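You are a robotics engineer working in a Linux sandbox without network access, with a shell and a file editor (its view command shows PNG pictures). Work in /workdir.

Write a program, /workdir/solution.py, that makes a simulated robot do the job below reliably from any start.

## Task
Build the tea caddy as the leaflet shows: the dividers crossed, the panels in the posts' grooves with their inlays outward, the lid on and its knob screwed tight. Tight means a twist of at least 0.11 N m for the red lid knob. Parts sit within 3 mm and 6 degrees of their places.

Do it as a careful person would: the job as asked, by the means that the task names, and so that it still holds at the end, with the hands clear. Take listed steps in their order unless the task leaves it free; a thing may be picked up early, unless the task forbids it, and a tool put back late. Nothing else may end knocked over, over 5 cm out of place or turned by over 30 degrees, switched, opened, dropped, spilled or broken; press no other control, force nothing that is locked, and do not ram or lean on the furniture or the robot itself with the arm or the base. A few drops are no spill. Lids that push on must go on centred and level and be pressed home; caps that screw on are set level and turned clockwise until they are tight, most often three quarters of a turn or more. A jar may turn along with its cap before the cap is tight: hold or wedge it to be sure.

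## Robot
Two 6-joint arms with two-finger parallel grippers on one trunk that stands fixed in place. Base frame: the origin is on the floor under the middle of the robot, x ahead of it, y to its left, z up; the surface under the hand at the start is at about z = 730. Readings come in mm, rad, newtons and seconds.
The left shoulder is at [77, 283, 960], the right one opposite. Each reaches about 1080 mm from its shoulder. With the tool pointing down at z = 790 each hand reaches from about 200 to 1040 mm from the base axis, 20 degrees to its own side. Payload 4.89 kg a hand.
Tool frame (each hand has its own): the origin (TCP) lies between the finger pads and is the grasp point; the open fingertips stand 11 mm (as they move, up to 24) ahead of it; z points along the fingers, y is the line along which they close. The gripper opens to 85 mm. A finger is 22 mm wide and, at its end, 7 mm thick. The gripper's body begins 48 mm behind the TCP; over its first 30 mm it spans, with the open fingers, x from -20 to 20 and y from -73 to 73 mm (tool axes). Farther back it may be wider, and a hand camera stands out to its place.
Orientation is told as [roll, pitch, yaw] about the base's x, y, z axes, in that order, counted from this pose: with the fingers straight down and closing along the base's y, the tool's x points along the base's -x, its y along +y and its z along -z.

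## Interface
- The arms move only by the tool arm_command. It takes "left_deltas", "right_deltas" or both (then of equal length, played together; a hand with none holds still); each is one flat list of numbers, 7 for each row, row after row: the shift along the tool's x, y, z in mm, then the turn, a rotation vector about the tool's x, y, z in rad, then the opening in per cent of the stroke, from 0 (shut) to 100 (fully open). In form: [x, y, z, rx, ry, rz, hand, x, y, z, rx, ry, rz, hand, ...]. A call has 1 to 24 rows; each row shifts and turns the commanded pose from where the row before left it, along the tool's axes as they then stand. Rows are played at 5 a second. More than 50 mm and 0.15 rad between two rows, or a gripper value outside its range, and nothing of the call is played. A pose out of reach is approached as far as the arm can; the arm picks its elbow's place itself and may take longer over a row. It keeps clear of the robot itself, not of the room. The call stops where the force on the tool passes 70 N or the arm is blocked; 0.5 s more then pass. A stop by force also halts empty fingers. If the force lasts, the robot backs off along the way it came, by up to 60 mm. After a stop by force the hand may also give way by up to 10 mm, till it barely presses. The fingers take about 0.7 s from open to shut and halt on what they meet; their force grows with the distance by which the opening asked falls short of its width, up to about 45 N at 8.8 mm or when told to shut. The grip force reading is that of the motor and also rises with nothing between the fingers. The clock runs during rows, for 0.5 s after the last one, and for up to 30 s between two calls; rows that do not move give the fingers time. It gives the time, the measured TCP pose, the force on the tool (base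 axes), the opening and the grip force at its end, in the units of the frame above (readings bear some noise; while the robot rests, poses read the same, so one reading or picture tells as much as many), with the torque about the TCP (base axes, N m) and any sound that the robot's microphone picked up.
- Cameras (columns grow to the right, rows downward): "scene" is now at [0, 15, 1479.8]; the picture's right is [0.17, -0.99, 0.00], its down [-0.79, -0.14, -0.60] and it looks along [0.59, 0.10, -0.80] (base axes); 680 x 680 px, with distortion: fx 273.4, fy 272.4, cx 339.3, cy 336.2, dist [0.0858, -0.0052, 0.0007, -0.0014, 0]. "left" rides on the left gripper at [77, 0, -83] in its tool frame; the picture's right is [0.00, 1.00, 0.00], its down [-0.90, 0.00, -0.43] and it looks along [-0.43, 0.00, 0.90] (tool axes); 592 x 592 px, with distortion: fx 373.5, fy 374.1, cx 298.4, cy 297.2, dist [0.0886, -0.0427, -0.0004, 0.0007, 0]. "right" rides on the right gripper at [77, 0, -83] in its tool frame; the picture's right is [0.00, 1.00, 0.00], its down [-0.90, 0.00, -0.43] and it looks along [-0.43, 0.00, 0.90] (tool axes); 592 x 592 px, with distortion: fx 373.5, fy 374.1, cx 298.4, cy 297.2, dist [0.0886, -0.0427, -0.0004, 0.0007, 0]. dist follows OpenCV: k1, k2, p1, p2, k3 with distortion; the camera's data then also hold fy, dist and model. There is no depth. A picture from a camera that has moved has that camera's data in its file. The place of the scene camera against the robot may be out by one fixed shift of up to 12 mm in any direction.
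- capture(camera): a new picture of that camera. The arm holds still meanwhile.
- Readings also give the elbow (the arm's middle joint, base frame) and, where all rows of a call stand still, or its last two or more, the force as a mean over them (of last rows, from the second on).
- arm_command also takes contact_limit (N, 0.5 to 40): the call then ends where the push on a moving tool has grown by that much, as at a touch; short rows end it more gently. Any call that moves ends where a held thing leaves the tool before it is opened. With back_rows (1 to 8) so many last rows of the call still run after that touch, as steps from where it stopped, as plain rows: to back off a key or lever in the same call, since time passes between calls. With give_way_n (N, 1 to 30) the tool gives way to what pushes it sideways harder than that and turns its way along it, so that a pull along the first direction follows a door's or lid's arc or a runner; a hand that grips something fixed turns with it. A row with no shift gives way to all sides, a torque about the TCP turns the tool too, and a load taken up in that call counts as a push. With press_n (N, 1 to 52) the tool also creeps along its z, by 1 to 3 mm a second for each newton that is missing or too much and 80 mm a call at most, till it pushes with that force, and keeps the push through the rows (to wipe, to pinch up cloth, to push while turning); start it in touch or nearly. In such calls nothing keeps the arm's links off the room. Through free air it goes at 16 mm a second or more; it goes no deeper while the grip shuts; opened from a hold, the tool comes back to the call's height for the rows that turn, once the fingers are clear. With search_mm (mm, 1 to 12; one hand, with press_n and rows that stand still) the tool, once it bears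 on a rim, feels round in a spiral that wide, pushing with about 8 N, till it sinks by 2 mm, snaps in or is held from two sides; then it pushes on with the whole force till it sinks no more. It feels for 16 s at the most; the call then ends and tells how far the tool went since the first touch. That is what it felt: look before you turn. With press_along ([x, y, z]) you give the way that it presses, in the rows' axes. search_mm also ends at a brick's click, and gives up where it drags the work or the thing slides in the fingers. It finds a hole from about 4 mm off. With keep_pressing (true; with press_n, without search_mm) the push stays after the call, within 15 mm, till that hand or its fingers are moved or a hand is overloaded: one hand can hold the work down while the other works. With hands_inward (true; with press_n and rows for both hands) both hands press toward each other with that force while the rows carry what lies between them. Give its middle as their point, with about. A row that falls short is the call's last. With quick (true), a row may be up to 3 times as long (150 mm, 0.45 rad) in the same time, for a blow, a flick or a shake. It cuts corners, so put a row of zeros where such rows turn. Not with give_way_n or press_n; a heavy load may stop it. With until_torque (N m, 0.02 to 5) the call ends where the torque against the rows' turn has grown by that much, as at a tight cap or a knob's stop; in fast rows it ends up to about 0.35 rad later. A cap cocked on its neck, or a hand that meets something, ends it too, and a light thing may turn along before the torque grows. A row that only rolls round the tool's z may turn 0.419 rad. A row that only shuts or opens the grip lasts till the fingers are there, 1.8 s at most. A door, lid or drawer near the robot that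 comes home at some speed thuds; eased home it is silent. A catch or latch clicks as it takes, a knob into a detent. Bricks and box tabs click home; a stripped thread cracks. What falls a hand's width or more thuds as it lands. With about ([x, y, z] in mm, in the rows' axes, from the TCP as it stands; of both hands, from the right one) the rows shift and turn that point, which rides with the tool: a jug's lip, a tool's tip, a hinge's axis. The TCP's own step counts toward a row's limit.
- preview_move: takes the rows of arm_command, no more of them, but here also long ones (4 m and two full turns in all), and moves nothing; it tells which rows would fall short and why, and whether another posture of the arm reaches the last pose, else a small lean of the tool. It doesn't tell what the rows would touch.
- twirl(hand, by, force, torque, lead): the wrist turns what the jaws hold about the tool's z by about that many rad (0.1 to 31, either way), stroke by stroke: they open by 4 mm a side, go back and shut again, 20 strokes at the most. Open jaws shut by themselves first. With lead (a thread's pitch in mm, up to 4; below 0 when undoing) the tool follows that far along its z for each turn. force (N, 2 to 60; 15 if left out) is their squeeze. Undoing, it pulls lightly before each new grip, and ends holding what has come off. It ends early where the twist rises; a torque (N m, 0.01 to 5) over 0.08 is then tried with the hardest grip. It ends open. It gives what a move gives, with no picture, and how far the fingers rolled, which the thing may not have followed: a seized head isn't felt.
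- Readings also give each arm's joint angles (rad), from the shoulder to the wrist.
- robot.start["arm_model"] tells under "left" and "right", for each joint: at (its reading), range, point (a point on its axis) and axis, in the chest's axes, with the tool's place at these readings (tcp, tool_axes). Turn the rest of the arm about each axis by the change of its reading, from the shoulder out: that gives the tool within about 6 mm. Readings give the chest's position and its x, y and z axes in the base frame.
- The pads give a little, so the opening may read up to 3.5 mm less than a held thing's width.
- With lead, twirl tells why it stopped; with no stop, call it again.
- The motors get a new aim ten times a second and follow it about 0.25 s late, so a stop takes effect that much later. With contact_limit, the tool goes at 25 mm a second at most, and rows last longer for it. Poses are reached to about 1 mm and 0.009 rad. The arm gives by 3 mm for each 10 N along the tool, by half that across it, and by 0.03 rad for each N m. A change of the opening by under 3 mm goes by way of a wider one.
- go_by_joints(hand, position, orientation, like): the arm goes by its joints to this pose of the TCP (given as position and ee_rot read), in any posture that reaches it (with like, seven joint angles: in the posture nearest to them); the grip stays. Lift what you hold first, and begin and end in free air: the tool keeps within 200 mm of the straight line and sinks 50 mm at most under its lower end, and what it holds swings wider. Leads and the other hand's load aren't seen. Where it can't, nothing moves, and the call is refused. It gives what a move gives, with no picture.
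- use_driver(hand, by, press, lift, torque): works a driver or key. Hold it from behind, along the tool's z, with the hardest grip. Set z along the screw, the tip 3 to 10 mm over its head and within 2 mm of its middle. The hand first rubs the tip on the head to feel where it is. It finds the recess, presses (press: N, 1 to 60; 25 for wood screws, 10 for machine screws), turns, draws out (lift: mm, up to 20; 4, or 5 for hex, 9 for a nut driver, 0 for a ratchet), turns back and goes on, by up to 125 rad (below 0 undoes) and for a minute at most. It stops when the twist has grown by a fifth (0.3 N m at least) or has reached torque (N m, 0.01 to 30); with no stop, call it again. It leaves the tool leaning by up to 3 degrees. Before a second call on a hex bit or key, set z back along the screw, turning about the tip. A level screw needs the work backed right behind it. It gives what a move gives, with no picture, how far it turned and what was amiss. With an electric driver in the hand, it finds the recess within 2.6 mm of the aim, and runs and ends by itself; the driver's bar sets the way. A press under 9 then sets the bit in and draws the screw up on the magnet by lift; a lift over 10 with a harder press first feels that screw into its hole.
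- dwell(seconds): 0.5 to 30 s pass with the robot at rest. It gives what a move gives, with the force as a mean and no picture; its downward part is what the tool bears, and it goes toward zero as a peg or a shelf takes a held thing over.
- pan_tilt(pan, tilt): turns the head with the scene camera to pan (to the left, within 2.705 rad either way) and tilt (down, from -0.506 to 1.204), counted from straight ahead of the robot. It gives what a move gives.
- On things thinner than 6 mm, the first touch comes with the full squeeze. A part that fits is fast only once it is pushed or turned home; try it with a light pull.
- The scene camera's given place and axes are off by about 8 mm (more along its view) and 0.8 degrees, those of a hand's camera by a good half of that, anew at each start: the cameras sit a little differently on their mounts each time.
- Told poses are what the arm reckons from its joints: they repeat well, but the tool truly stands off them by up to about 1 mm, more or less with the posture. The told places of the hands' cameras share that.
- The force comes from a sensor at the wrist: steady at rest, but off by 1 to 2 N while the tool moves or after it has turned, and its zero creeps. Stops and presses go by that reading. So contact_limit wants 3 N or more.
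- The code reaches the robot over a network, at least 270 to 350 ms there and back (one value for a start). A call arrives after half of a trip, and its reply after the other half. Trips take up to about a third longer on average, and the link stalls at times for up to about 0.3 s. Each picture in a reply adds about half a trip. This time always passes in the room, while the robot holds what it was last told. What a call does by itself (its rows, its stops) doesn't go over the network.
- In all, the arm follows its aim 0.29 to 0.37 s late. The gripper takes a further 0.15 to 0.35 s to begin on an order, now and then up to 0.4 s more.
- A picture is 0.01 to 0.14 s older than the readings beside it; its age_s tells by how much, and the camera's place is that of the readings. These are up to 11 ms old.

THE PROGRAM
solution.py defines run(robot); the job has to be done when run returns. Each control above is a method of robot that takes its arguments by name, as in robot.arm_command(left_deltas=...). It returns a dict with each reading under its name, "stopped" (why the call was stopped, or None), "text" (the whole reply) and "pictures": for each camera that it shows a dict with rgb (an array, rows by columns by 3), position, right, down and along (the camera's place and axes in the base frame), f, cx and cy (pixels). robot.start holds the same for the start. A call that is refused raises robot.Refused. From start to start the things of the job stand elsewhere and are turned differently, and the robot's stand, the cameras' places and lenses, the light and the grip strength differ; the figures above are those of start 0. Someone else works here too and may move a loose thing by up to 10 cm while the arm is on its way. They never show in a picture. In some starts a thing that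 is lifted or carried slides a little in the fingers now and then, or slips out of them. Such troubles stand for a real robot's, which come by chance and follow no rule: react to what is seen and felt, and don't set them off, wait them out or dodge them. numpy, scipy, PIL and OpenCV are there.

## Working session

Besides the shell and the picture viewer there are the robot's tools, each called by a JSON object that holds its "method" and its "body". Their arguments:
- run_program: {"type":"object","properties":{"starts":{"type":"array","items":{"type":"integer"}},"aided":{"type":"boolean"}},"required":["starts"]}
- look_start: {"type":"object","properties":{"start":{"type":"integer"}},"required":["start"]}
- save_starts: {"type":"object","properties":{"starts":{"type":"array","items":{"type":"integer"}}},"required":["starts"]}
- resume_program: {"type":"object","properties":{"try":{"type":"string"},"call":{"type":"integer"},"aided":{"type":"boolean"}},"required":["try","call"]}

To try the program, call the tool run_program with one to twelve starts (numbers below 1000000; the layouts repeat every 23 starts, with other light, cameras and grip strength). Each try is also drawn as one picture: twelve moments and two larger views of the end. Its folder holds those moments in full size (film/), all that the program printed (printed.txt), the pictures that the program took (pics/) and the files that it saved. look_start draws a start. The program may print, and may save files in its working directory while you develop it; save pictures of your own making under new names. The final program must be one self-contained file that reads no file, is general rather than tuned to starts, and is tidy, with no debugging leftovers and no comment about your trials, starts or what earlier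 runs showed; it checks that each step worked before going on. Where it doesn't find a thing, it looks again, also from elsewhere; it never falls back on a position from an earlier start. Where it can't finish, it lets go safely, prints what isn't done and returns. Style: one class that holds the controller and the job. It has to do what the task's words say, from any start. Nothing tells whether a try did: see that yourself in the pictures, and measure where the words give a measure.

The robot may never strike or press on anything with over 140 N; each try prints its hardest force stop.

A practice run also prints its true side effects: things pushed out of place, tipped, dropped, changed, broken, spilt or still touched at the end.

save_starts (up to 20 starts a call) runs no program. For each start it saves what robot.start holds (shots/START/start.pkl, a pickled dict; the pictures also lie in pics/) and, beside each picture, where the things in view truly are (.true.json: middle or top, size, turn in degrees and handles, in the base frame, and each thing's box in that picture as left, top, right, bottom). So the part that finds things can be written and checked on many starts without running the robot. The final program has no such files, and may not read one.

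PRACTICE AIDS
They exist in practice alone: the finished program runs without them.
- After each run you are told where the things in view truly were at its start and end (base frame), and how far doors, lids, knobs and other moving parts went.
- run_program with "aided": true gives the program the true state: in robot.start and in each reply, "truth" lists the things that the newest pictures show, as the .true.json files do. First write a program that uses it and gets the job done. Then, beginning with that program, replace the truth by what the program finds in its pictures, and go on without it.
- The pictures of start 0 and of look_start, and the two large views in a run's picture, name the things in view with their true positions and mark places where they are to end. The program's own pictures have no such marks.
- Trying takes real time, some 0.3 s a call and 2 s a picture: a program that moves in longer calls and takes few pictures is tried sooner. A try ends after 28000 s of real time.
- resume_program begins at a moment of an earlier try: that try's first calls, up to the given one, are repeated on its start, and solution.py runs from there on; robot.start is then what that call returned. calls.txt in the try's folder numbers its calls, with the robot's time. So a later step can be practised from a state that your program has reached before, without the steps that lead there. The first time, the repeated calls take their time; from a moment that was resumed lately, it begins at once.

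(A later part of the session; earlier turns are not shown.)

```bash
cd /workdir; d=$(ls -d runs/*|tail -1); sed -e 's/the force on the tool changed by as much as was asked; the commanded pose now lies on the row.s line, as far along as the tool got/TOUCH/g' -e 's/stopped in row//' -e 's/(left hand)//' -e 's/None \[\]//' $d/printed.txt | cut -c1-330
```

```text
right to [ 550. -350. 1050.] err [-0.3 -0.3 -0.3] [ 0.003 -0.005  0.002] d 502 rho 0.13 F [0.3, 0.1, 0.2] None
grip 20 20.1 0.1 [0.7, -1.2, -1.3] None
   at grasp [-324.3  -65.4  786.5] F [-0.5, 0.1, 0.3] T [-0.02, -0.05, 0.03] gap 20.1 
grip 0 4.7 34.4 [-0.5, -0.6, 0.4] None
   gripped [-324.3  -65.1  785.6] F [-0.5, -0.6, 0.4] T [0.11, -0.05, 0.01] gap 4.7 
   lifted [-324.3  -65.2  806.4] F [-0.3, -0.4, 0.2] T [0.09, -0.07, -0.02] gap 4.7 
   hover [ 1.00e-01 -1.88e+01  8.10e+02] F [0.0, -1.1, 0.8] T [0.17, 0.01, 0.02] gap 4.7 
   down (want 802.0) [ 1.000e-01 -1.900e+01  8.015e+02] F [-0.3, -0.2, -0.4] T [0.0, -0.05, 0.0] gap 4.7  4 : TOUCH []
   press [-1.000e-01 -1.860e+01  8.014e+02] F [-4.7, 0.7, 16.0] T [0.05, 0.2, 0.01] gap 4.7 
   up5 [-2.000e-01 -1.850e+01  8.014e+02] F [-1.7, 0.5, 6.5] T [0.0, 0.07, 0.01] gap 4.7 
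   up3 [-2.000e-01 -1.860e+01  8.015e+02] F [-0.3, 0.2, 0.2] T [-0.01, -0.02, -0.01] gap 4.7 
   down again [-2.000e-01 -1.870e+01  8.015e+02] F [0.1, 0.1, 0.8] T [-0.01, 0.03, -0.01] gap 4.7  3 : TOUCH []
grip 20 20.1 0.2 [0.2, -0.1, 0.3] None
      slotted divider [-4.00e-01 -1.92e+01  7.75e+02] -135.0 0
grip 20 20.1 0.1 [0.8, 1.6, 0.0] None
   at grasp [-304.6    2.8  786.5] F [1.1, -0.2, 0.6] T [0.01, 0.17, 0.04] gap 20.1 
grip 0 4.7 34.4 [1.0, 0.0, 0.4] None
   gripped [-304.8    2.8  786.4] F [1.0, 0.0, 0.4] T [0.0, 0.15, 0.03] gap 4.7 
   lifted [-304.7    2.7  806. ] F [0.5, 0.2, -1.0] T [-0.02, 0.02, -0.04] gap 4.7 
   hover [ 19.6  19.  809.7] F [0.9, 0.1, 0.0] T [-0.02, 0.1, 0.02] gap 4.7 
   down (want 802.0) [ 19.   19.6 802.1] F [-0.8, -0.1, 0.9] T [0.06, -0.13, -0.03] gap 4.7  4 : TOUCH []
   press [ 19.1  19.8 801.9] F [-1.6, 1.9, 15.6] T [0.04, -0.02, -0.01] gap 4.7 
   up5 [ 19.   19.9 802. ] F [-0.5, 1.0, 6.5] T [-0.04, 0.19, 0.05] gap 4.7 
   up3 [ 19.3  19.7 802.1] F [-0.8, 0.1, 0.3] T [-0.04, -0.04, -0.03] gap 4.7 
   down again [ 19.2  19.7 802.1] F [-0.1, -0.1, 0.0] T [0.01, -0.03, 0.0] gap 4.7  3 : TOUCH []
grip 20 20.1 0.0 [-0.1, -0.2, -0.1] None
      slotted divider [-4.00e-01 -1.92e+01  7.75e+02] -135.0 0
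      slotted divider [ -1.   18.3 775. ] -135.0 0
grip 20 20.1 0.0 [0.5, 0.0, 0.3] None
   at grasp [-283.5   70.5  787.3] F [-0.3, 0.5, -0.3] T [-0.05, -0.03, -0.05] gap 20.1 
grip 0 4.7 34.1 [0.2, 0.7, -0.4] None
   gripped [-283.4   70.6  787.4] F [0.2, 0.7, -0.4] T [-0.07, 0.03, -0.02] gap 4.7 
   lifted [-283.4   71.   806.7] F [-0.4, 0.7, -1.1] T [-0.05, -0.09, -0.06] gap 4.7 
   hover [ 18.8 -42.  846.2] F [-3.2, 2.0, 1.3] T [-0.23, -0.4, -0.07] gap 4.7 
   down (want 803.0) [ 18.8 -41.7 823. ] F [0.3, -0.1, 2.0] T [0.03, -0.01, 0.01] gap 4.7  12 : TOUCH []
   search [ 20. -44. 822.] F [0.4, -0.4, 7.4] T [-0.11, -0.15, 0.02] gap 4.7 None ['the left tool went since the first touch: [-2.6, 0.8, -0.7]']
   up5 [ 20.6 -44.7 823.2] F [1.2, -0.7, 0.5] T [-0.06, 0.06, 0.0] gap 4.7 
   up3 [ 20.8 -44.6 826.1] F [-0.3, -0.2, -0.4] T [0.01, -0.04, -0.01] gap 4.7 
   down again [ 20.7 -44.1 822.3] F [-0.3, 0.1, 0.9] T [0.03, -0.09, 0.03] gap 4.7  5 : TOUCH []
grip 20 20.1 0.0 [-0.4, 0.2, -0.6] None
      slotted divider [ -1.1 -21.3 775. ] -135.0 2
      slotted divider [  1.8  22.6 775. ] -135.0 16
      slotted divider [ 20.9  -2.2 795. ] 135.0 180
grip 20 20.1 0.2 [2.2, -1.0, -2.1] None
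   at grasp [-280.7  135.2  789.5] F [0.3, 1.4, 0.8] T [-0.24, 0.08, -0.04] gap 20.1 
grip 0 5.3 34.1 [2.8, -1.4, 2.3] None
   gripped [-280.5  136.9  789.6] F [2.8, -1.4, 2.3] T [-0.2, -0.01, -0.1] gap 5.3 
   lifted [-280.9  135.3  809.3] F [0.1, 0.0, 0.6] T [-0.04, 0.02, -0.01] gap 4.7 
   hover [-19.2 -42.1 846.7] F [-2.2, 2.8, 2.9] T [-0.33, -0.29, -0.16] gap 4.7 
   down (want 803.0) [-19.3 -41.7 846.7] F [-0.4, 0.3, 1.6] T [-0.04, -0.07, 0.02] gap 4.7  3 : TOUCH []
   search [-21.  -42.5 845.5] F [-2.6, -2.2, 9.2] T [-0.21, -0.08, -0.06] gap 4.7 None ['the left tool went since the first touch: [0.6, 2.0, -0.9]']
   up5 [-21.7 -43.1 846.4] F [-0.2, -0.1, -0.4] T [-0.02, -0.04, 0.01] gap 4.7 
   up3 [-21.6 -43.  849.8] F [-0.1, 0.3, -0.7] T [-0.05, -0.02, -0.01] gap 4.7 
   down again [-21.4 -43.  845.3] F [0.1, 0.5, 1.6] T [-0.06, -0.01, 0.0] gap 4.7  5 : TOUCH []
grip 20 20.1 0.0 [0.5, 0.8, 1.5] None
      slotted divider [ -6.  -20.6 775. ] -135.0 1
      slotted divider [-3.00e-01  2.33e+01  7.75e+02] -135.0 17
      slotted divider [ 18.   -2.2 795. ] 131.0 179
      slotted divider [-20.8  12.7 802. ] 131.0 154
grip 40 40.0 0.1 [1.5, -2.6, -1.0] None
   at grasp [  -1.3 -153.7  798.5] F [-0.2, 0.4, -0.5] T [-0.05, -0.03, 0.02] gap 40.0 
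grip 0 22.0 37.0 [-0.2, 0.1, -0.3] None
   gripped [  -1.3 -153.7  798.6] F [-0.2, 0.1, -0.3] T [-0.03, -0.05, 0.01] gap 22.0 
   lifted [  -1.2 -153.8  818.4] F [0.2, 0.4, -1.3] T [-0.03, 0.03, -0.05] gap 22.0 
   hover [-59.5 -59.7 826.8] F [-2.1, 3.1, 1.0] T [-0.45, -0.34, -0.11] gap 22.0 
   down (want 814.0) [-59.4 -59.8 823.6] F [-0.1, -0.4, 1.0] T [0.07, 0.0, 0.0] gap 22.0  3 : TOUCH []
   search [-59.2 -62.3 813.5] F [-0.1, 0.0, 1.0] T [0.01, -0.02, 0.01] gap 22.0  3 : it sank and bears again, or is held from two sides; the commanded pose is now the measured one ['the left tool went since the first touch: [-2.0, 1.4, -10.0]']
   up5 [-59.1 -62.4 818.7] F [-0.2, -0.5, -0.6] T [0.09, -0.05, -0.02] gap 22.0 
   up3 [-59.  -62.2 821.7] F [0.4, 0.2, -0.4] T [-0.03, 0.08, 0.0] gap 22.0 
   down again [-59.1 -62.4 813.6] F [0.6, -0.5, 0.8] T [0.08, 0.02, 0.02] gap 22.0  5 : TOUCH []
grip 34 34.1 0.2 [0.2, -0.4, 0.4] None
      slotted divider [ -6.  -20.6 775. ] -135.0 2
      grooved corner post [-59.1 -60.8 778. ] -135.0 0
      slotted divider [4.00e-01 2.40e+01 7.75e+02] -135.0 18
      slotted divider [ 18.   -2.2 795. ] 132.0 179
      slotted divider [-20.1  13.4 802. ] 131.0 155
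grip 40 40.0 0.0 [0.6, -0.4, -0.7] None
   at grasp [  8.5 176.2 808.8] F [0.2, 0.4, -0.2] T [-0.05, 0.02, 0.04] gap 40.0 
grip 0 22.0 36.9 [0.3, -0.1, 0.1] None
   gripped [  8.5 176.2 808.9] F [0.3, -0.1, 0.1] T [0.02, 0.0, 0.04] gap 22.0 
   lifted [  8.4 176.  828.5] F [0.3, -0.2, -1.3] T [0.02, 0.03, -0.01] gap 22.0 
   hover [ 61.2 -59.9 827.3] F [2.4, -2.7, -1.7] T [0.42, 0.36, 0.11] gap 22.0 
   down (want 814.0) [ 60.9 -59.9 824.6] F [-0.3, 0.4, 0.6] T [-0.04, -0.08, 0.02] gap 22.0  3 : TOUCH []
   search [ 60.2 -60.2 814.6] F [-0.4, 0.2, 0.4] T [-0.07, -0.06, 0.03] gap 22.0  3 : it sank and bears again, or is held from two sides; the commanded pose is now the measured one ['the left tool went since the first touch: [-0.4, 0.6, -9.1]']
   up5 [ 60.1 -60.3 819.6] F [0.5, 0.3, -0.1] T [-0.06, 0.05, -0.01] gap 22.0 
   up3 [ 60.1 -60.2 822.5] F [0.3, 0.1, -0.7] T [-0.03, 0.07, -0.02] gap 22.0 
   down again [ 60.  -60.2 814.6] F [-0.6, -0.6, 1.3] T [0.1, -0.1, 0.02] gap 22.0  5 : TOUCH []
grip 34 34.1 0.0 [-0.7, -0.6, 0.5] None
      grooved corner post [ 61.1 -60.9 778. ] -45.0 0
      slotted divider [ -6.  -20.6 775. ] -135.0 2
      grooved corner post [-59.1 -60.8 778. ] -135.0 0
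      slotted divider [4.00e-01 2.40e+01 7.75e+02] -135.0 20
      slotted divider [ 18.   -2.2 795. ] 132.0 179
      slotted divider [-20.8  14.1 801. ] 131.0 155
grip 40 40.0 0.1 [-1.1, 0.5, 1.6] None
   at grasp [332.3  24.8 807.6] F [-0.2, -0.5, -0.6] T [0.06, -0.06, -0.02] gap 40.0 
grip 0 22.0 36.9 [-0.1, 0.2, -0.2] None
   gripped [332.1  24.5 807.9] F [-0.1, 0.2, -0.2] T [0.01, -0.04, -0.02] gap 22.0 
   lifted [332.4  24.1 827.6] F [0.3, -0.1, -1.2] T [0.02, 0.05, -0.03] gap 22.0 
   hover [ 60.1  59.3 826.7] F [2.4, -1.6, -2.4] T [0.26, 0.34, 0.15] gap 22.0 
   down (want 814.0) [ 59.7  59.9 813.9] F [0.0, -1.1, 0.5] T [0.14, 0.03, -0.01] gap 22.0  6 : TOUCH []
   press [ 59.7  60.  813.8] F [-4.1, 0.8, 15.9] T [0.14, 0.2, 0.01] gap 22.0 
   up5 [ 59.7  60.1 813.8] F [-1.6, 0.5, 6.0] T [0.01, 0.04, 0.0] gap 22.0 
   up3 [ 59.6  60.2 813.9] F [0.1, 0.3, 0.3] T [-0.06, 0.0, 0.0] gap 22.0 
   down again [ 59.7  60.1 813.9] F [0.2, -0.1, 0.0] T [-0.01, -0.01, 0.0] gap 22.0  3 : TOUCH []
grip 34 34.1 0.0 [0.2, 0.0, -0.3] None
      grooved corner post [ 61.1 -60.9 778. ] -45.0 0
      slotted divider [ -6.  -20.6 775. ] -135.0 1
      grooved corner post [-59.1 -60.8 778. ] -135.0 0
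      slotted divider [4.00e-01 2.54e+01 7.75e+02] -135.0 25
      grooved corner post [ 59.8  59.3 778. ] 45.0 0
      slotted divider [ 17.3  -1.5 795. ] 132.0 179
      slotted divider [-20.8  16.9 800. ] 131.0 155
grip 40 40.0 0.1 [-1.9, 2.6, 1.1] None
   at grasp [347.4 -37.5 807.5] F [0.4, -0.4, 0.6] T [0.06, 0.07, 0.01] gap 40.0 
grip 0 22.0 36.3 [0.3, -0.4, 0.4] None
   gripped [347.4 -37.4 807.8] F [0.3, -0.4, 0.4] T [0.07, 0.05, 0.01] gap 22.0 
   lifted [347.5 -37.6 828.4] F [-0.6, -0.5, -0.4] T [0.09, -0.08, 0.01] gap 22.0 
   hover [-58.4  60.2 827.4] F [1.9, -2.9, -1.9] T [0.44, 0.31, 0.13] gap 22.0 
   down (want 814.0) [-59.1  60.3 823. ] F [0.9, 0.8, 1.2] T [0.0, 0.0, -0.03] gap 22.0  4 : TOUCH []
   search [-59.8  60.6 813.8] F [-0.1, 0.3, 1.5] T [0.0, -0.05, -0.01] gap 22.0  3 : it sank and bears again, or is held from two sides; the commanded pose is now the measured one ['the left tool went since the first touch: [0.6, 0.5, -9.1]']
   up5 [-59.6  60.4 818.6] F [-0.1, 0.0, -0.6] T [-0.01, 0.0, -0.02] gap 22.0 
   up3 [-59.8  60.5 821.6] F [-0.1, -0.4, -0.2] T [0.08, -0.01, -0.01] gap 22.0 
   down again [-59.9  60.4 814. ] F [0.6, 0.1, 1.5] T [0.0, 0.04, -0.01] gap 22.0  5 : TOUCH []
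grip 34 34.4 0.0 [0.2, 0.3, 1.2] None
      grooved corner post [ 61.1 -60.9 778. ] -45.0 0
      slotted divider [ -6.  -20.6 775. ] -135.0 0
      grooved corner post [-59.1 -60.8 778. ] -135.0 0
      slotted divider [4.00e-01 2.54e+01 7.75e+02] -135.0 26
      grooved corner post [ 59.8  59.3 778. ] 45.0 0
      slotted divider [ 17.3  -1.5 795. ] 132.0 179
      grooved corner post [-59.   59.4 778. ] 135.0 0
      slotted divider [-20.1  17.6 800. ] 132.0 155
grip 20 20.5 0.0 [-1.9, 2.0, 1.3] None
   at grasp [-185.3  -65.   802. ] F [-0.3, 0.5, -1.1] T [-0.07, -0.05, 0.03] gap 20.5 
grip 0 6.8 36.6 [0.0, 0.1, -1.2] None
   gripped [-185.4  -65.   802.2] F [0.0, 0.1, -1.2] T [-0.01, -0.03, 0.0] gap 6.8 
   lifted [-184.8  -65.   822. ] F [0.5, -0.4, -1.4] T [0.05, 0.07, 0.0] gap 6.8 
   hover [-4.00e-01 -6.02e+01  8.77e+02] F [0.3, 0.5, -1.5] T [-0.08, 0.04, 0.01] gap 6.8 
   down (want 818.0) [-3.000e-01 -5.980e+01  8.179e+02] F [-0.5, -0.6, 1.7] T [0.05, -0.01, 0.02] gap 6.8  24 : TOUCH []
   press [-5.000e-01 -5.930e+01  8.177e+02] F [-3.2, -0.1, 16.4] T [0.06, 0.18, 0.0] gap 6.8 
   up5 [-5.000e-01 -5.950e+01  8.178e+02] F [1.3, 1.4, 3.7] T [-0.22, 0.06, 0.02] gap 6.8 
   up3 [-4.000e-01 -5.990e+01  8.191e+02] F [0.9, -0.1, -0.7] T [0.0, 0.14, 0.0] gap 6.8 
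   down again [-5.00e-01 -5.95e+01  8.18e+02] F [-0.4, -0.3, 0.4] T [0.02, -0.04, 0.03] gap 6.8  3 : TOUCH []
grip 18 18.0 0.1 [-0.9, -0.1, -0.2] None
      grooved corner post [ 61.1 -60.9 778. ] -45.0 0
      inlaid side panel [ 3.00e-01 -6.09e+01  7.83e+02] -135.0 0
      slotted divider [ -6.  -19.2 775. ] -135.0 0
      grooved corner post [-59.1 -60.8 778. ] -135.0 0
      slotted divider [4.00e-01 2.68e+01 7.74e+02] -135.0 30
      grooved corner post [ 59.8  59.3 778. ] 45.0 0
      slotted divider [ 18.   -0.8 795. ] 132.0 179
      grooved corner post [-59.   59.4 778. ] 135.0 0
      slotted divider [-19.4  18.3 798. ] 133.0 152
grip 20 20.1 0.0 [-0.1, -0.2, 0.2] None
   at grasp [-185.6    3.1  801.4] F [-0.1, 0.4, 0.3] T [-0.04, -0.03, 0.03] gap 20.1 
grip 0 6.8 36.5 [0.5, 0.6, 0.7] None
   gripped [-185.7    3.1  801.6] F [0.5, 0.6, 0.7] T [-0.05, 0.08, 0.02] gap 6.8 
   lifted [-185.3    3.   821.6] F [0.1, 0.0, -1.1] T [0.02, -0.01, -0.01] gap 6.8 
   hover [ 6.020e+01 -3.000e-01  8.772e+02] F [2.5, -1.7, -1.7] T [0.29, 0.38, 0.11] gap 6.8 
   down (want 818.0) [6.000e+01 4.000e-01 8.577e+02] F [-0.3, 0.1, 1.5] T [0.0, -0.03, -0.01] gap 6.8  10 : TOUCH []
   search [ 60.3  -1.8 856.8] F [-2.0, -2.3, 6.5] T [-0.07, 0.09, 0.02] gap 6.8 None ['the left tool went since the first touch: [-1.3, 1.4, -0.5]']
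   up5 [ 58.7  -2.6 857.7] F [0.3, -0.1, 0.3] T [0.03, 0.04, 0.0] gap 6.8 
   up3 [ 58.7  -2.5 861.6] F [0.3, 0.0, -0.3] T [-0.03, 0.06, 0.02] gap 6.8 
   down again [ 58.8  -2.4 857. ] F [0.2, 1.2, 0.5] T [-0.13, -0.02, 0.0] gap 6.8  5 : TOUCH []
grip 18 18.0 0.1 [-0.2, 0.6, -0.3] None
      grooved corner post [ 60.4 -61.6 778. ] -45.0 1
      inlaid side panel [-4.00e-01 -6.16e+01  7.83e+02] -135.0 1
      slotted divider [ 21.6 -18.5 775. ] -135.0 6
      grooved corner post [-59.1 -60.8 778. ] -135.0 0
      inlaid side panel [ 59.   2. 820.] -44.0 14
      slotted divider [ 26.5  33.1 769. ] -135.0 62
      grooved corner post [ 62.6  63.5 781. ] 45.0 9
      slotted divider [ 45.6   2.7 793. ] 135.0 175
      grooved corner post [-59.   59.4 778. ] 135.0 0
      slotted divider [  8.2  54.4 782. ] 135.0 165
grip 20 20.1 0.2 [-1.9, 2.4, 1.9] None
   at grasp [-184.8   70.8  801.9] F [-0.6, -0.2, -0.4] T [0.07, -0.08, 0.02] gap 20.1 
grip 0 6.8 36.3 [-0.6, 0.0, -0.4] None
   gripped [-184.9   70.7  801.9] F [-0.6, 0.0, -0.4] T [0.04, -0.12, 0.01] gap 6.8 
   lifted [-184.8   70.7  822.2] F [-0.5, -0.6, -1.3] T [0.13, -0.09, 0.01] gap 6.8 
   hover [-6.000e+01  2.000e-01  8.769e+02] F [-3.0, 2.0, 0.3] T [-0.31, -0.43, -0.09] gap 6.8 
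   down (want 818.0) [-6.020e+01  8.000e-01  8.274e+02] F [-0.2, -0.1, 1.9] T [0.07, -0.01, 0.03] gap 6.8  22 : TOUCH []
   search [-58.8  -3.1 827.2] F [1.4, -0.2, 1.5] T [0.0, -0.05, -0.01] gap 6.8  3 : it sank and bears again, or is held from two sides; the commanded pose is now the measured one ['the left tool went since the first touch: [-3.6, 1.1, 0.1]']
   up5 [-58.8  -3.  831.7] F [-0.1, 0.4, 0.1] T [-0.02, -0.05, -0.01] gap 6.8 
   up3 [-58.8  -3.  834.9] F [0.1, -0.3, -0.7] T [0.05, -0.02, 0.04] gap 6.8 
   down again [-58.8  -2.7 826.8] F [0.8, -0.6, 1.0] T [0.04, 0.03, 0.06] gap 6.8  5 : TOUCH []
grip 18 18.0 0.0 [0.6, -0.8, 0.1] None
      grooved corner post [ 61.1 -62.3 778. ] -45.0 2
      inlaid side panel [  1.  -61.6 783. ] -135.0 1
      slotted divider [ 20.8 -19.2 775. ] -135.0 3
      grooved corner post [-59.1 -60.8 778. ] -135.0 0
      inlaid side panel [ 59.8   1.3 819. ] -44.0 15
      slotted divider [ 26.5  33.1 769. ] -135.0 62
      grooved corner post [ 62.6  63.5 781. ] 45.0 9
      inlaid side panel [-59.   -1.4 783. ] 135.0 0
      slotted divider [ 45.6   1.3 793. ] 135.0 175
      grooved corner post [-59.7  58.7 778. ] 137.0 0
      slotted divider [  8.2  54.4 782. ] 135.0 165
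grip 20 20.1 0.0 [2.9, -2.6, -1.7] None
   at grasp [-185.4  139.4  801.9] F [1.0, -1.0, 0.4] T [0.15, 0.16, 0.06] gap 20.1 
grip 0 6.8 36.8 [0.9, -0.7, 0.3] None
   gripped [-185.4  139.4  802. ] F [0.9, -0.7, 0.3] T [0.1, 0.14, 0.05] gap 6.8 
   lifted [-185.4  139.2  821.7] F [0.0, -0.3, -0.5] T [0.08, 0.02, -0.01] gap 6.8 
   hover [-1.000e-01  6.010e+01  8.772e+02] F [-3.5, 3.6, 3.0] T [-0.48, -0.61, -0.05] gap 6.8 
   down (want 818.0) [-2.000e-01  6.060e+01  8.686e+02] F [0.2, -0.4, 1.9] T [-0.1, -0.15, 0.05] gap 6.8  6 : TOUCH []
   search [-3.000e-01  6.030e+01  8.628e+02] F [3.1, -3.7, 7.7] T [-0.21, -0.31, 0.05] gap 6.8 None ['the left tool went since the first touch: [-0.5, 0.6, -4.7]']
   up5 [2.000e-01 5.910e+01 8.641e+02] F [1.9, -0.5, 2.0] T [-0.17, 0.07, 0.07] gap 6.8 
   up3 [6.000e-01 5.900e+01 8.666e+02] F [-0.3, -0.1, -0.9] T [-0.01, -0.01, 0.0] gap 6.8 
   down again [7.000e-01 5.960e+01 8.649e+02] F [2.0, -1.1, 1.7] T [-0.04, 0.16, 0.02] gap 6.8  4 : TOUCH []
grip 18 18.0 0.0 [0.9, 0.2, 0.5] None
      grooved corner post [ 60.4 -61.6 778. ] -44.0 0
      inlaid side panel [  1.  -61.6 783. ] -135.0 0
      slotted divider [ 25.1 -12.1 775. ] -135.0 27
      grooved corner post [-59.8 -61.5 778. ] -135.0 0
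      slotted divider [ 28.   33.1 767. ] -136.0 69
      grooved corner post [ 64.8  67.  783. ] 43.0 18
      inlaid side panel [-59.8  -2.1 783. ] 135.0 1
      slotted divider [ 44.2   4.1 793. ] 132.0 173
      grooved corner post [-60.4  59.4 778. ] 135.0 1
      inlaid side panel [ -3.8  62.2 826. ] 48.0 16
      slotted divider [  9.6  54.4 782. ] 135.0 165
grip 85 84.9 0.1 [0.0, 0.2, 0.4] None
{'name': 'veneered caddy lid', 'centre': [694.0, -92.0, 756.0], 'size': [150.0, 150.0, 35.0], 'yaw': 48.0, 'tilt': 0, 'foot_top_z': [739.0, 774.0]}
grip 60 60.1 0.1 [4.4, -4.2, -3.1] None
   at grasp [234.4 170.  778.7] F [-0.4, 0.2, 0.2] T [-0.06, -0.04, 0.0] gap 60.1 
grip 0 44.0 36.4 [-0.6, 0.5, 0.5] None
   gripped [234.5 170.1 779. ] F [-0.6, 0.5, 0.5] T [-0.09, -0.07, -0.02] gap 44.0 
   lifted [234.6 169.9 798.8] F [-0.4, 0.4, -2.5] T [-0.07, -0.05, -0.03] gap 44.0 
   hover [0.000e+00 4.000e-01 8.542e+02] F [0.2, 0.1, -0.4] T [-0.12, -0.01, -0.01] gap 44.0 
   down (want 844.0) [-4.000e-01  8.000e-01  8.514e+02] F [-0.2, 0.1, 0.6] T [-0.07, -0.08, 0.02] gap 44.0  4 : TOUCH []
   search [6.000e-01 2.000e+00 8.497e+02] F [0.7, 1.0, 6.0] T [0.05, 0.03, -0.04] gap 44.0 None ['the left tool went since the first touch: [0.6, -1.6, -1.4]']
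   up5 [  1.6   2.2 851.2] F [0.0, 0.2, -2.6] T [-0.01, 0.0, 0.02] gap 44.0 
   up3 [  1.6   2.2 854.1] F [-0.6, -0.4, -1.9] T [0.04, -0.12, -0.01] gap 44.0 
   down again [  1.3   2.8 850. ] F [0.3, -0.7, 0.4] T [0.08, 0.0, 0.06] gap 44.0  5 : TOUCH []
grip 70 70.1 0.1 [0.0, -0.3, -0.1] None
      grooved corner post [ 61.1 -59.5 778. ] -44.0 0
      inlaid side panel [  1.7 -60.9 783. ] -134.0 0
      slotted divider [ 25.1  -3.6 764. ] -134.0 84
      grooved corner post [-58.4 -61.5 778. ] -135.0 1
      slotted divider [ 25.8  35.3 766. ] -134.0 75
      grooved corner post [ 59.1  74.1 781. ] 46.0 29
      inlaid side panel [-60.5  -1.4 783. ] 136.0 0
      slotted divider [ 44.2  12.6 786. ] 134.0 178
      grooved corner post [-60.4  62.2 779. ] 136.0 6
      inlaid side panel [-26.5   1.4 783. ] -46.0 90
      veneered caddy lid [  2.5   3.5 824. ] 53.0 2
grip 50 49.9 0.0 [-0.5, 0.4, 1.2] None
   at grasp [425.6  -2.  765.3] F [-1.0, 0.3, 0.4] T [0.01, -0.15, 0.0] gap 49.9 
grip 0 29.4 37.1 [-0.3, -0.1, 0.7] None
   gripped [425.7  -1.9 765.3] F [-0.3, -0.1, 0.7] T [0.02, -0.05, -0.02] gap 29.4 
   lifted [425.7  -1.9 784.5] F [0.2, 0.3, -0.5] T [-0.03, 0.04, -0.03] gap 29.4 
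   down [-2.000e-01  5.000e-01  8.764e+02] F [-0.2, 0.0, 0.9] T [-0.03, -0.05, 0.01] gap 29.4  3 : TOUCH []
   twirl [-8.000e-01 -4.000e-01  8.734e+02] F [0.5, -1.0, -1.3] T [0.13, 0.08, 0.05] gap 0.0 the grip shut on nothing ['fingers rolled: 2.793', 'strokes: 2']
   twirl [-8.000e-01 -3.000e-01  8.734e+02] F [0.1, -1.3, -1.3] T [0.18, 0.03, 0.04] gap 0.0 the jaws are shut, and hold nothing ['fingers rolled: 0.0', 'strokes: 0']
```

```bash
cd /workdir && ls && wc -l *.py && cat dev.py && cat lib.py
```

```text
cal008.pkl
cal1.npy
cal2.npy
dev.py
exp.py
lib.py
m1.png
m2.png
m3.png
mont.py
pics
runs
shots
solution.py
start0
t1.py
tab.py
vis.py
   53 dev.py
   55 exp.py
   19 lib.py
   10 mont.py
  108 solution.py
   29 t1.py
   10 tab.py
  104 vis.py
  388 total
import numpy as np, pickle, cv2
from scipy.spatial.transform import Rotation as Rot
from PIL import Image
R0=np.diag([-1.,1,-1])
rad=np.radians
def Rof(r): return Rot.from_euler('xyz',r).as_matrix()@R0
def Rz(a): return Rot.from_euler('z',a).as_matrix()
def Ry(a): return Rot.from_euler('y',a).as_matrix()
def Rx(a): return Rot.from_euler('x',a).as_matrix()
def wrap(a): return (a+np.pi)%(2*np.pi)-np.pi
def tool(yaw,pitch=0,roll=0): return Rz(rad(yaw))@Ry(rad(-pitch))@Rx(rad(roll))@R0
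def ik(h,p,R):
    sg=1 if h=='left' else -1
    B=np.array([60,420*sg,960.]); z=R[:,2]; W=p-242*z-B
    r=np.hypot(W[0],W[1]); phi=np.arctan2(W[1],W[0])+sg*np.arcsin(134/r)
    n=np.array([-np.sin(phi),np.cos(phi),0]); f=np.array([n[1],-n[0],0])
    u=np.cross(z,n); s5=np.linalg.norm(u); u/=s5
    w1=W-100*u; d=np.hypot(w1@f,w1[2])
    rho=np.arctan2(-np.cross(-u,R[:,0])@z,-u@R[:,0])
    return dict(phi=phi,d=d,rho=rho,s5=s5,w1=w1+B,u=u)
class C:
    def __init__(s,robot):
        s.r=robot; s.last=robot.start; s.g={h:float(np.clip(robot.start[h+'_finger_gap']/.85,0,100)) for h in ('left','right')}
    def pose(s,h): return np.array(s.last[h+'_position'],float),Rof(s.last[h+'_ee_rot'])
    def cmd(s,h,rows,**kw):
        for i in range(0,len(rows),24):
            s.last=s.r.arm_command(**{h+'_deltas':[float(x) for r in rows[i:i+24] for x in r]},**kw)
            if s.last['stopped']: break
        return s.last
    def split(s,h,p,R):
        z=R[:,2]; ax=np.cross([0,0,-1],z); a=np.arctan2(np.linalg.norm(ax),-z[2]); t=ax/(np.linalg.norm(ax)+1e-12)*a
        M=Rot.from_rotvec(-t).as_matrix()@R@R0; y=np.arctan2(M[1,0],M[0,0]); k=ik(h,p,R); ref=k['phi']+k['rho']
        return np.r_[p,t[:2],ref+wrap(y-ref)]
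    def move(s,h,p,R,step=45,say=True,**kw):
        p=np.array(p,float);p0,Ra=s.pose(h)
        a,b=s.split(h,p0,Ra),s.split(h,p,R)
        n=int(max(1,np.ceil(np.linalg.norm(p-p0)/step),np.ceil(np.linalg.norm((b-a)[3:])/0.13)))
        rows=[];Rc=Ra
        for i in range(1,n+1):
            q=a+(b-a)*i/n; Rn=Rot.from_rotvec([q[3],q[4],0]).as_matrix()@Rz(q[5])@R0
            rows.append(list(Rc.T@(p-p0)/n)+list(Rot.from_matrix(Rc.T@Rn).as_rotvec())+[s.g[h]]); Rc=Rn
        s.cmd(h,rows,**kw)
        p1,R1=s.pose(h)
        if say: print(h,'to',np.round(p,1),'err',np.round(p1-p,1),np.round(Rot.from_matrix(R1@R.T).as_rotvec(),3),'d %.0f rho %.2f'%(ik(h,p,R)['d'],ik(h,p,R)['rho']),'F',s.last[h+'_force'],s.last['stopped'])
    def grip(s,h,mm):
        s.g[h]=mm/.85; s.cmd(h,[[0]*6+[s.g[h]]]); print('grip',mm,s.last[h+'_finger_gap'],s.last[h+'_gripper_force'],s.last[h+'_force'],s.last['stopped'])
    def snap(s,h,name):
        c=s.r.capture(camera=h); pic=dict(c['pictures'][h]); pic['read']={k:v for k,v in s.last.items() if k not in('pictures','text')}; pic['truth']=c.get('truth'); pic['hand']=h
        Image.fromarray(pic['rgb'][::-1,::-1] if h!='scene' else pic['rgb']).save(name+'.png'); pickle.dump(pic,open(name+'.pkl','wb')); return pic
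    def look(s,h,target,dist,yaw,elev,name,roll=0):
        R=tool(yaw,90-elev-25.47,roll); a=R@np.array([-.43,0,.9028])
        s.move(h,np.array(target)-a*dist-R@np.array([77,0,-83]),R)
        return s.snap(h,name)
import numpy as np, cv2, json, pickle
from scipy.spatial.transform import Rotation as Rot
from PIL import Image
def loadpic(stem):
    d=json.load(open(stem+'.json')); d['rgb']=np.array(Image.open(stem+'.png').convert('RGB')); return d
def cam(p):
    R=np.array([p['right'],p['down'],p['along']],float).T
    u,s,v=np.linalg.svd(R); return np.array(p['position'],float),u@v
def proj(p,X,pose=None):
    t,R=pose or cam(p)
    q=(np.asarray(X,float)-t)@R
    x,y=q[...,0]/q[...,2],q[...,1]/q[...,2]
    k1,k2,p1,p2,k3=p['dist']; r=x*x+y*y; g=1+r*(k1+r*(k2+r*k3))
    return np.stack([p['f']*(x*g+2*p1*x*y+p2*(r+2*x*x))+p['cx'],p['fy']*(y*g+p1*(r+2*y*y)+2*p2*x*y)+p['cy']],-1)
def Rz(a): return Rot.from_euler('z',a).as_matrix()
def rect(p,o,ex,ey,W,H,s,pose=None):
    u,v=np.meshgrid((np.arange(int(W*s))+.5)/s-W/2,(np.arange(int(H*s))+.5)/s-H/2)
    m=proj(p,np.array(o)+u[...,None]*ex+v[...,None]*ey,pose).astype(np.float32)
    return cv2.remap(p['rgb'],m[...,0],m[...,1],cv2.INTER_CUBIC)
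```

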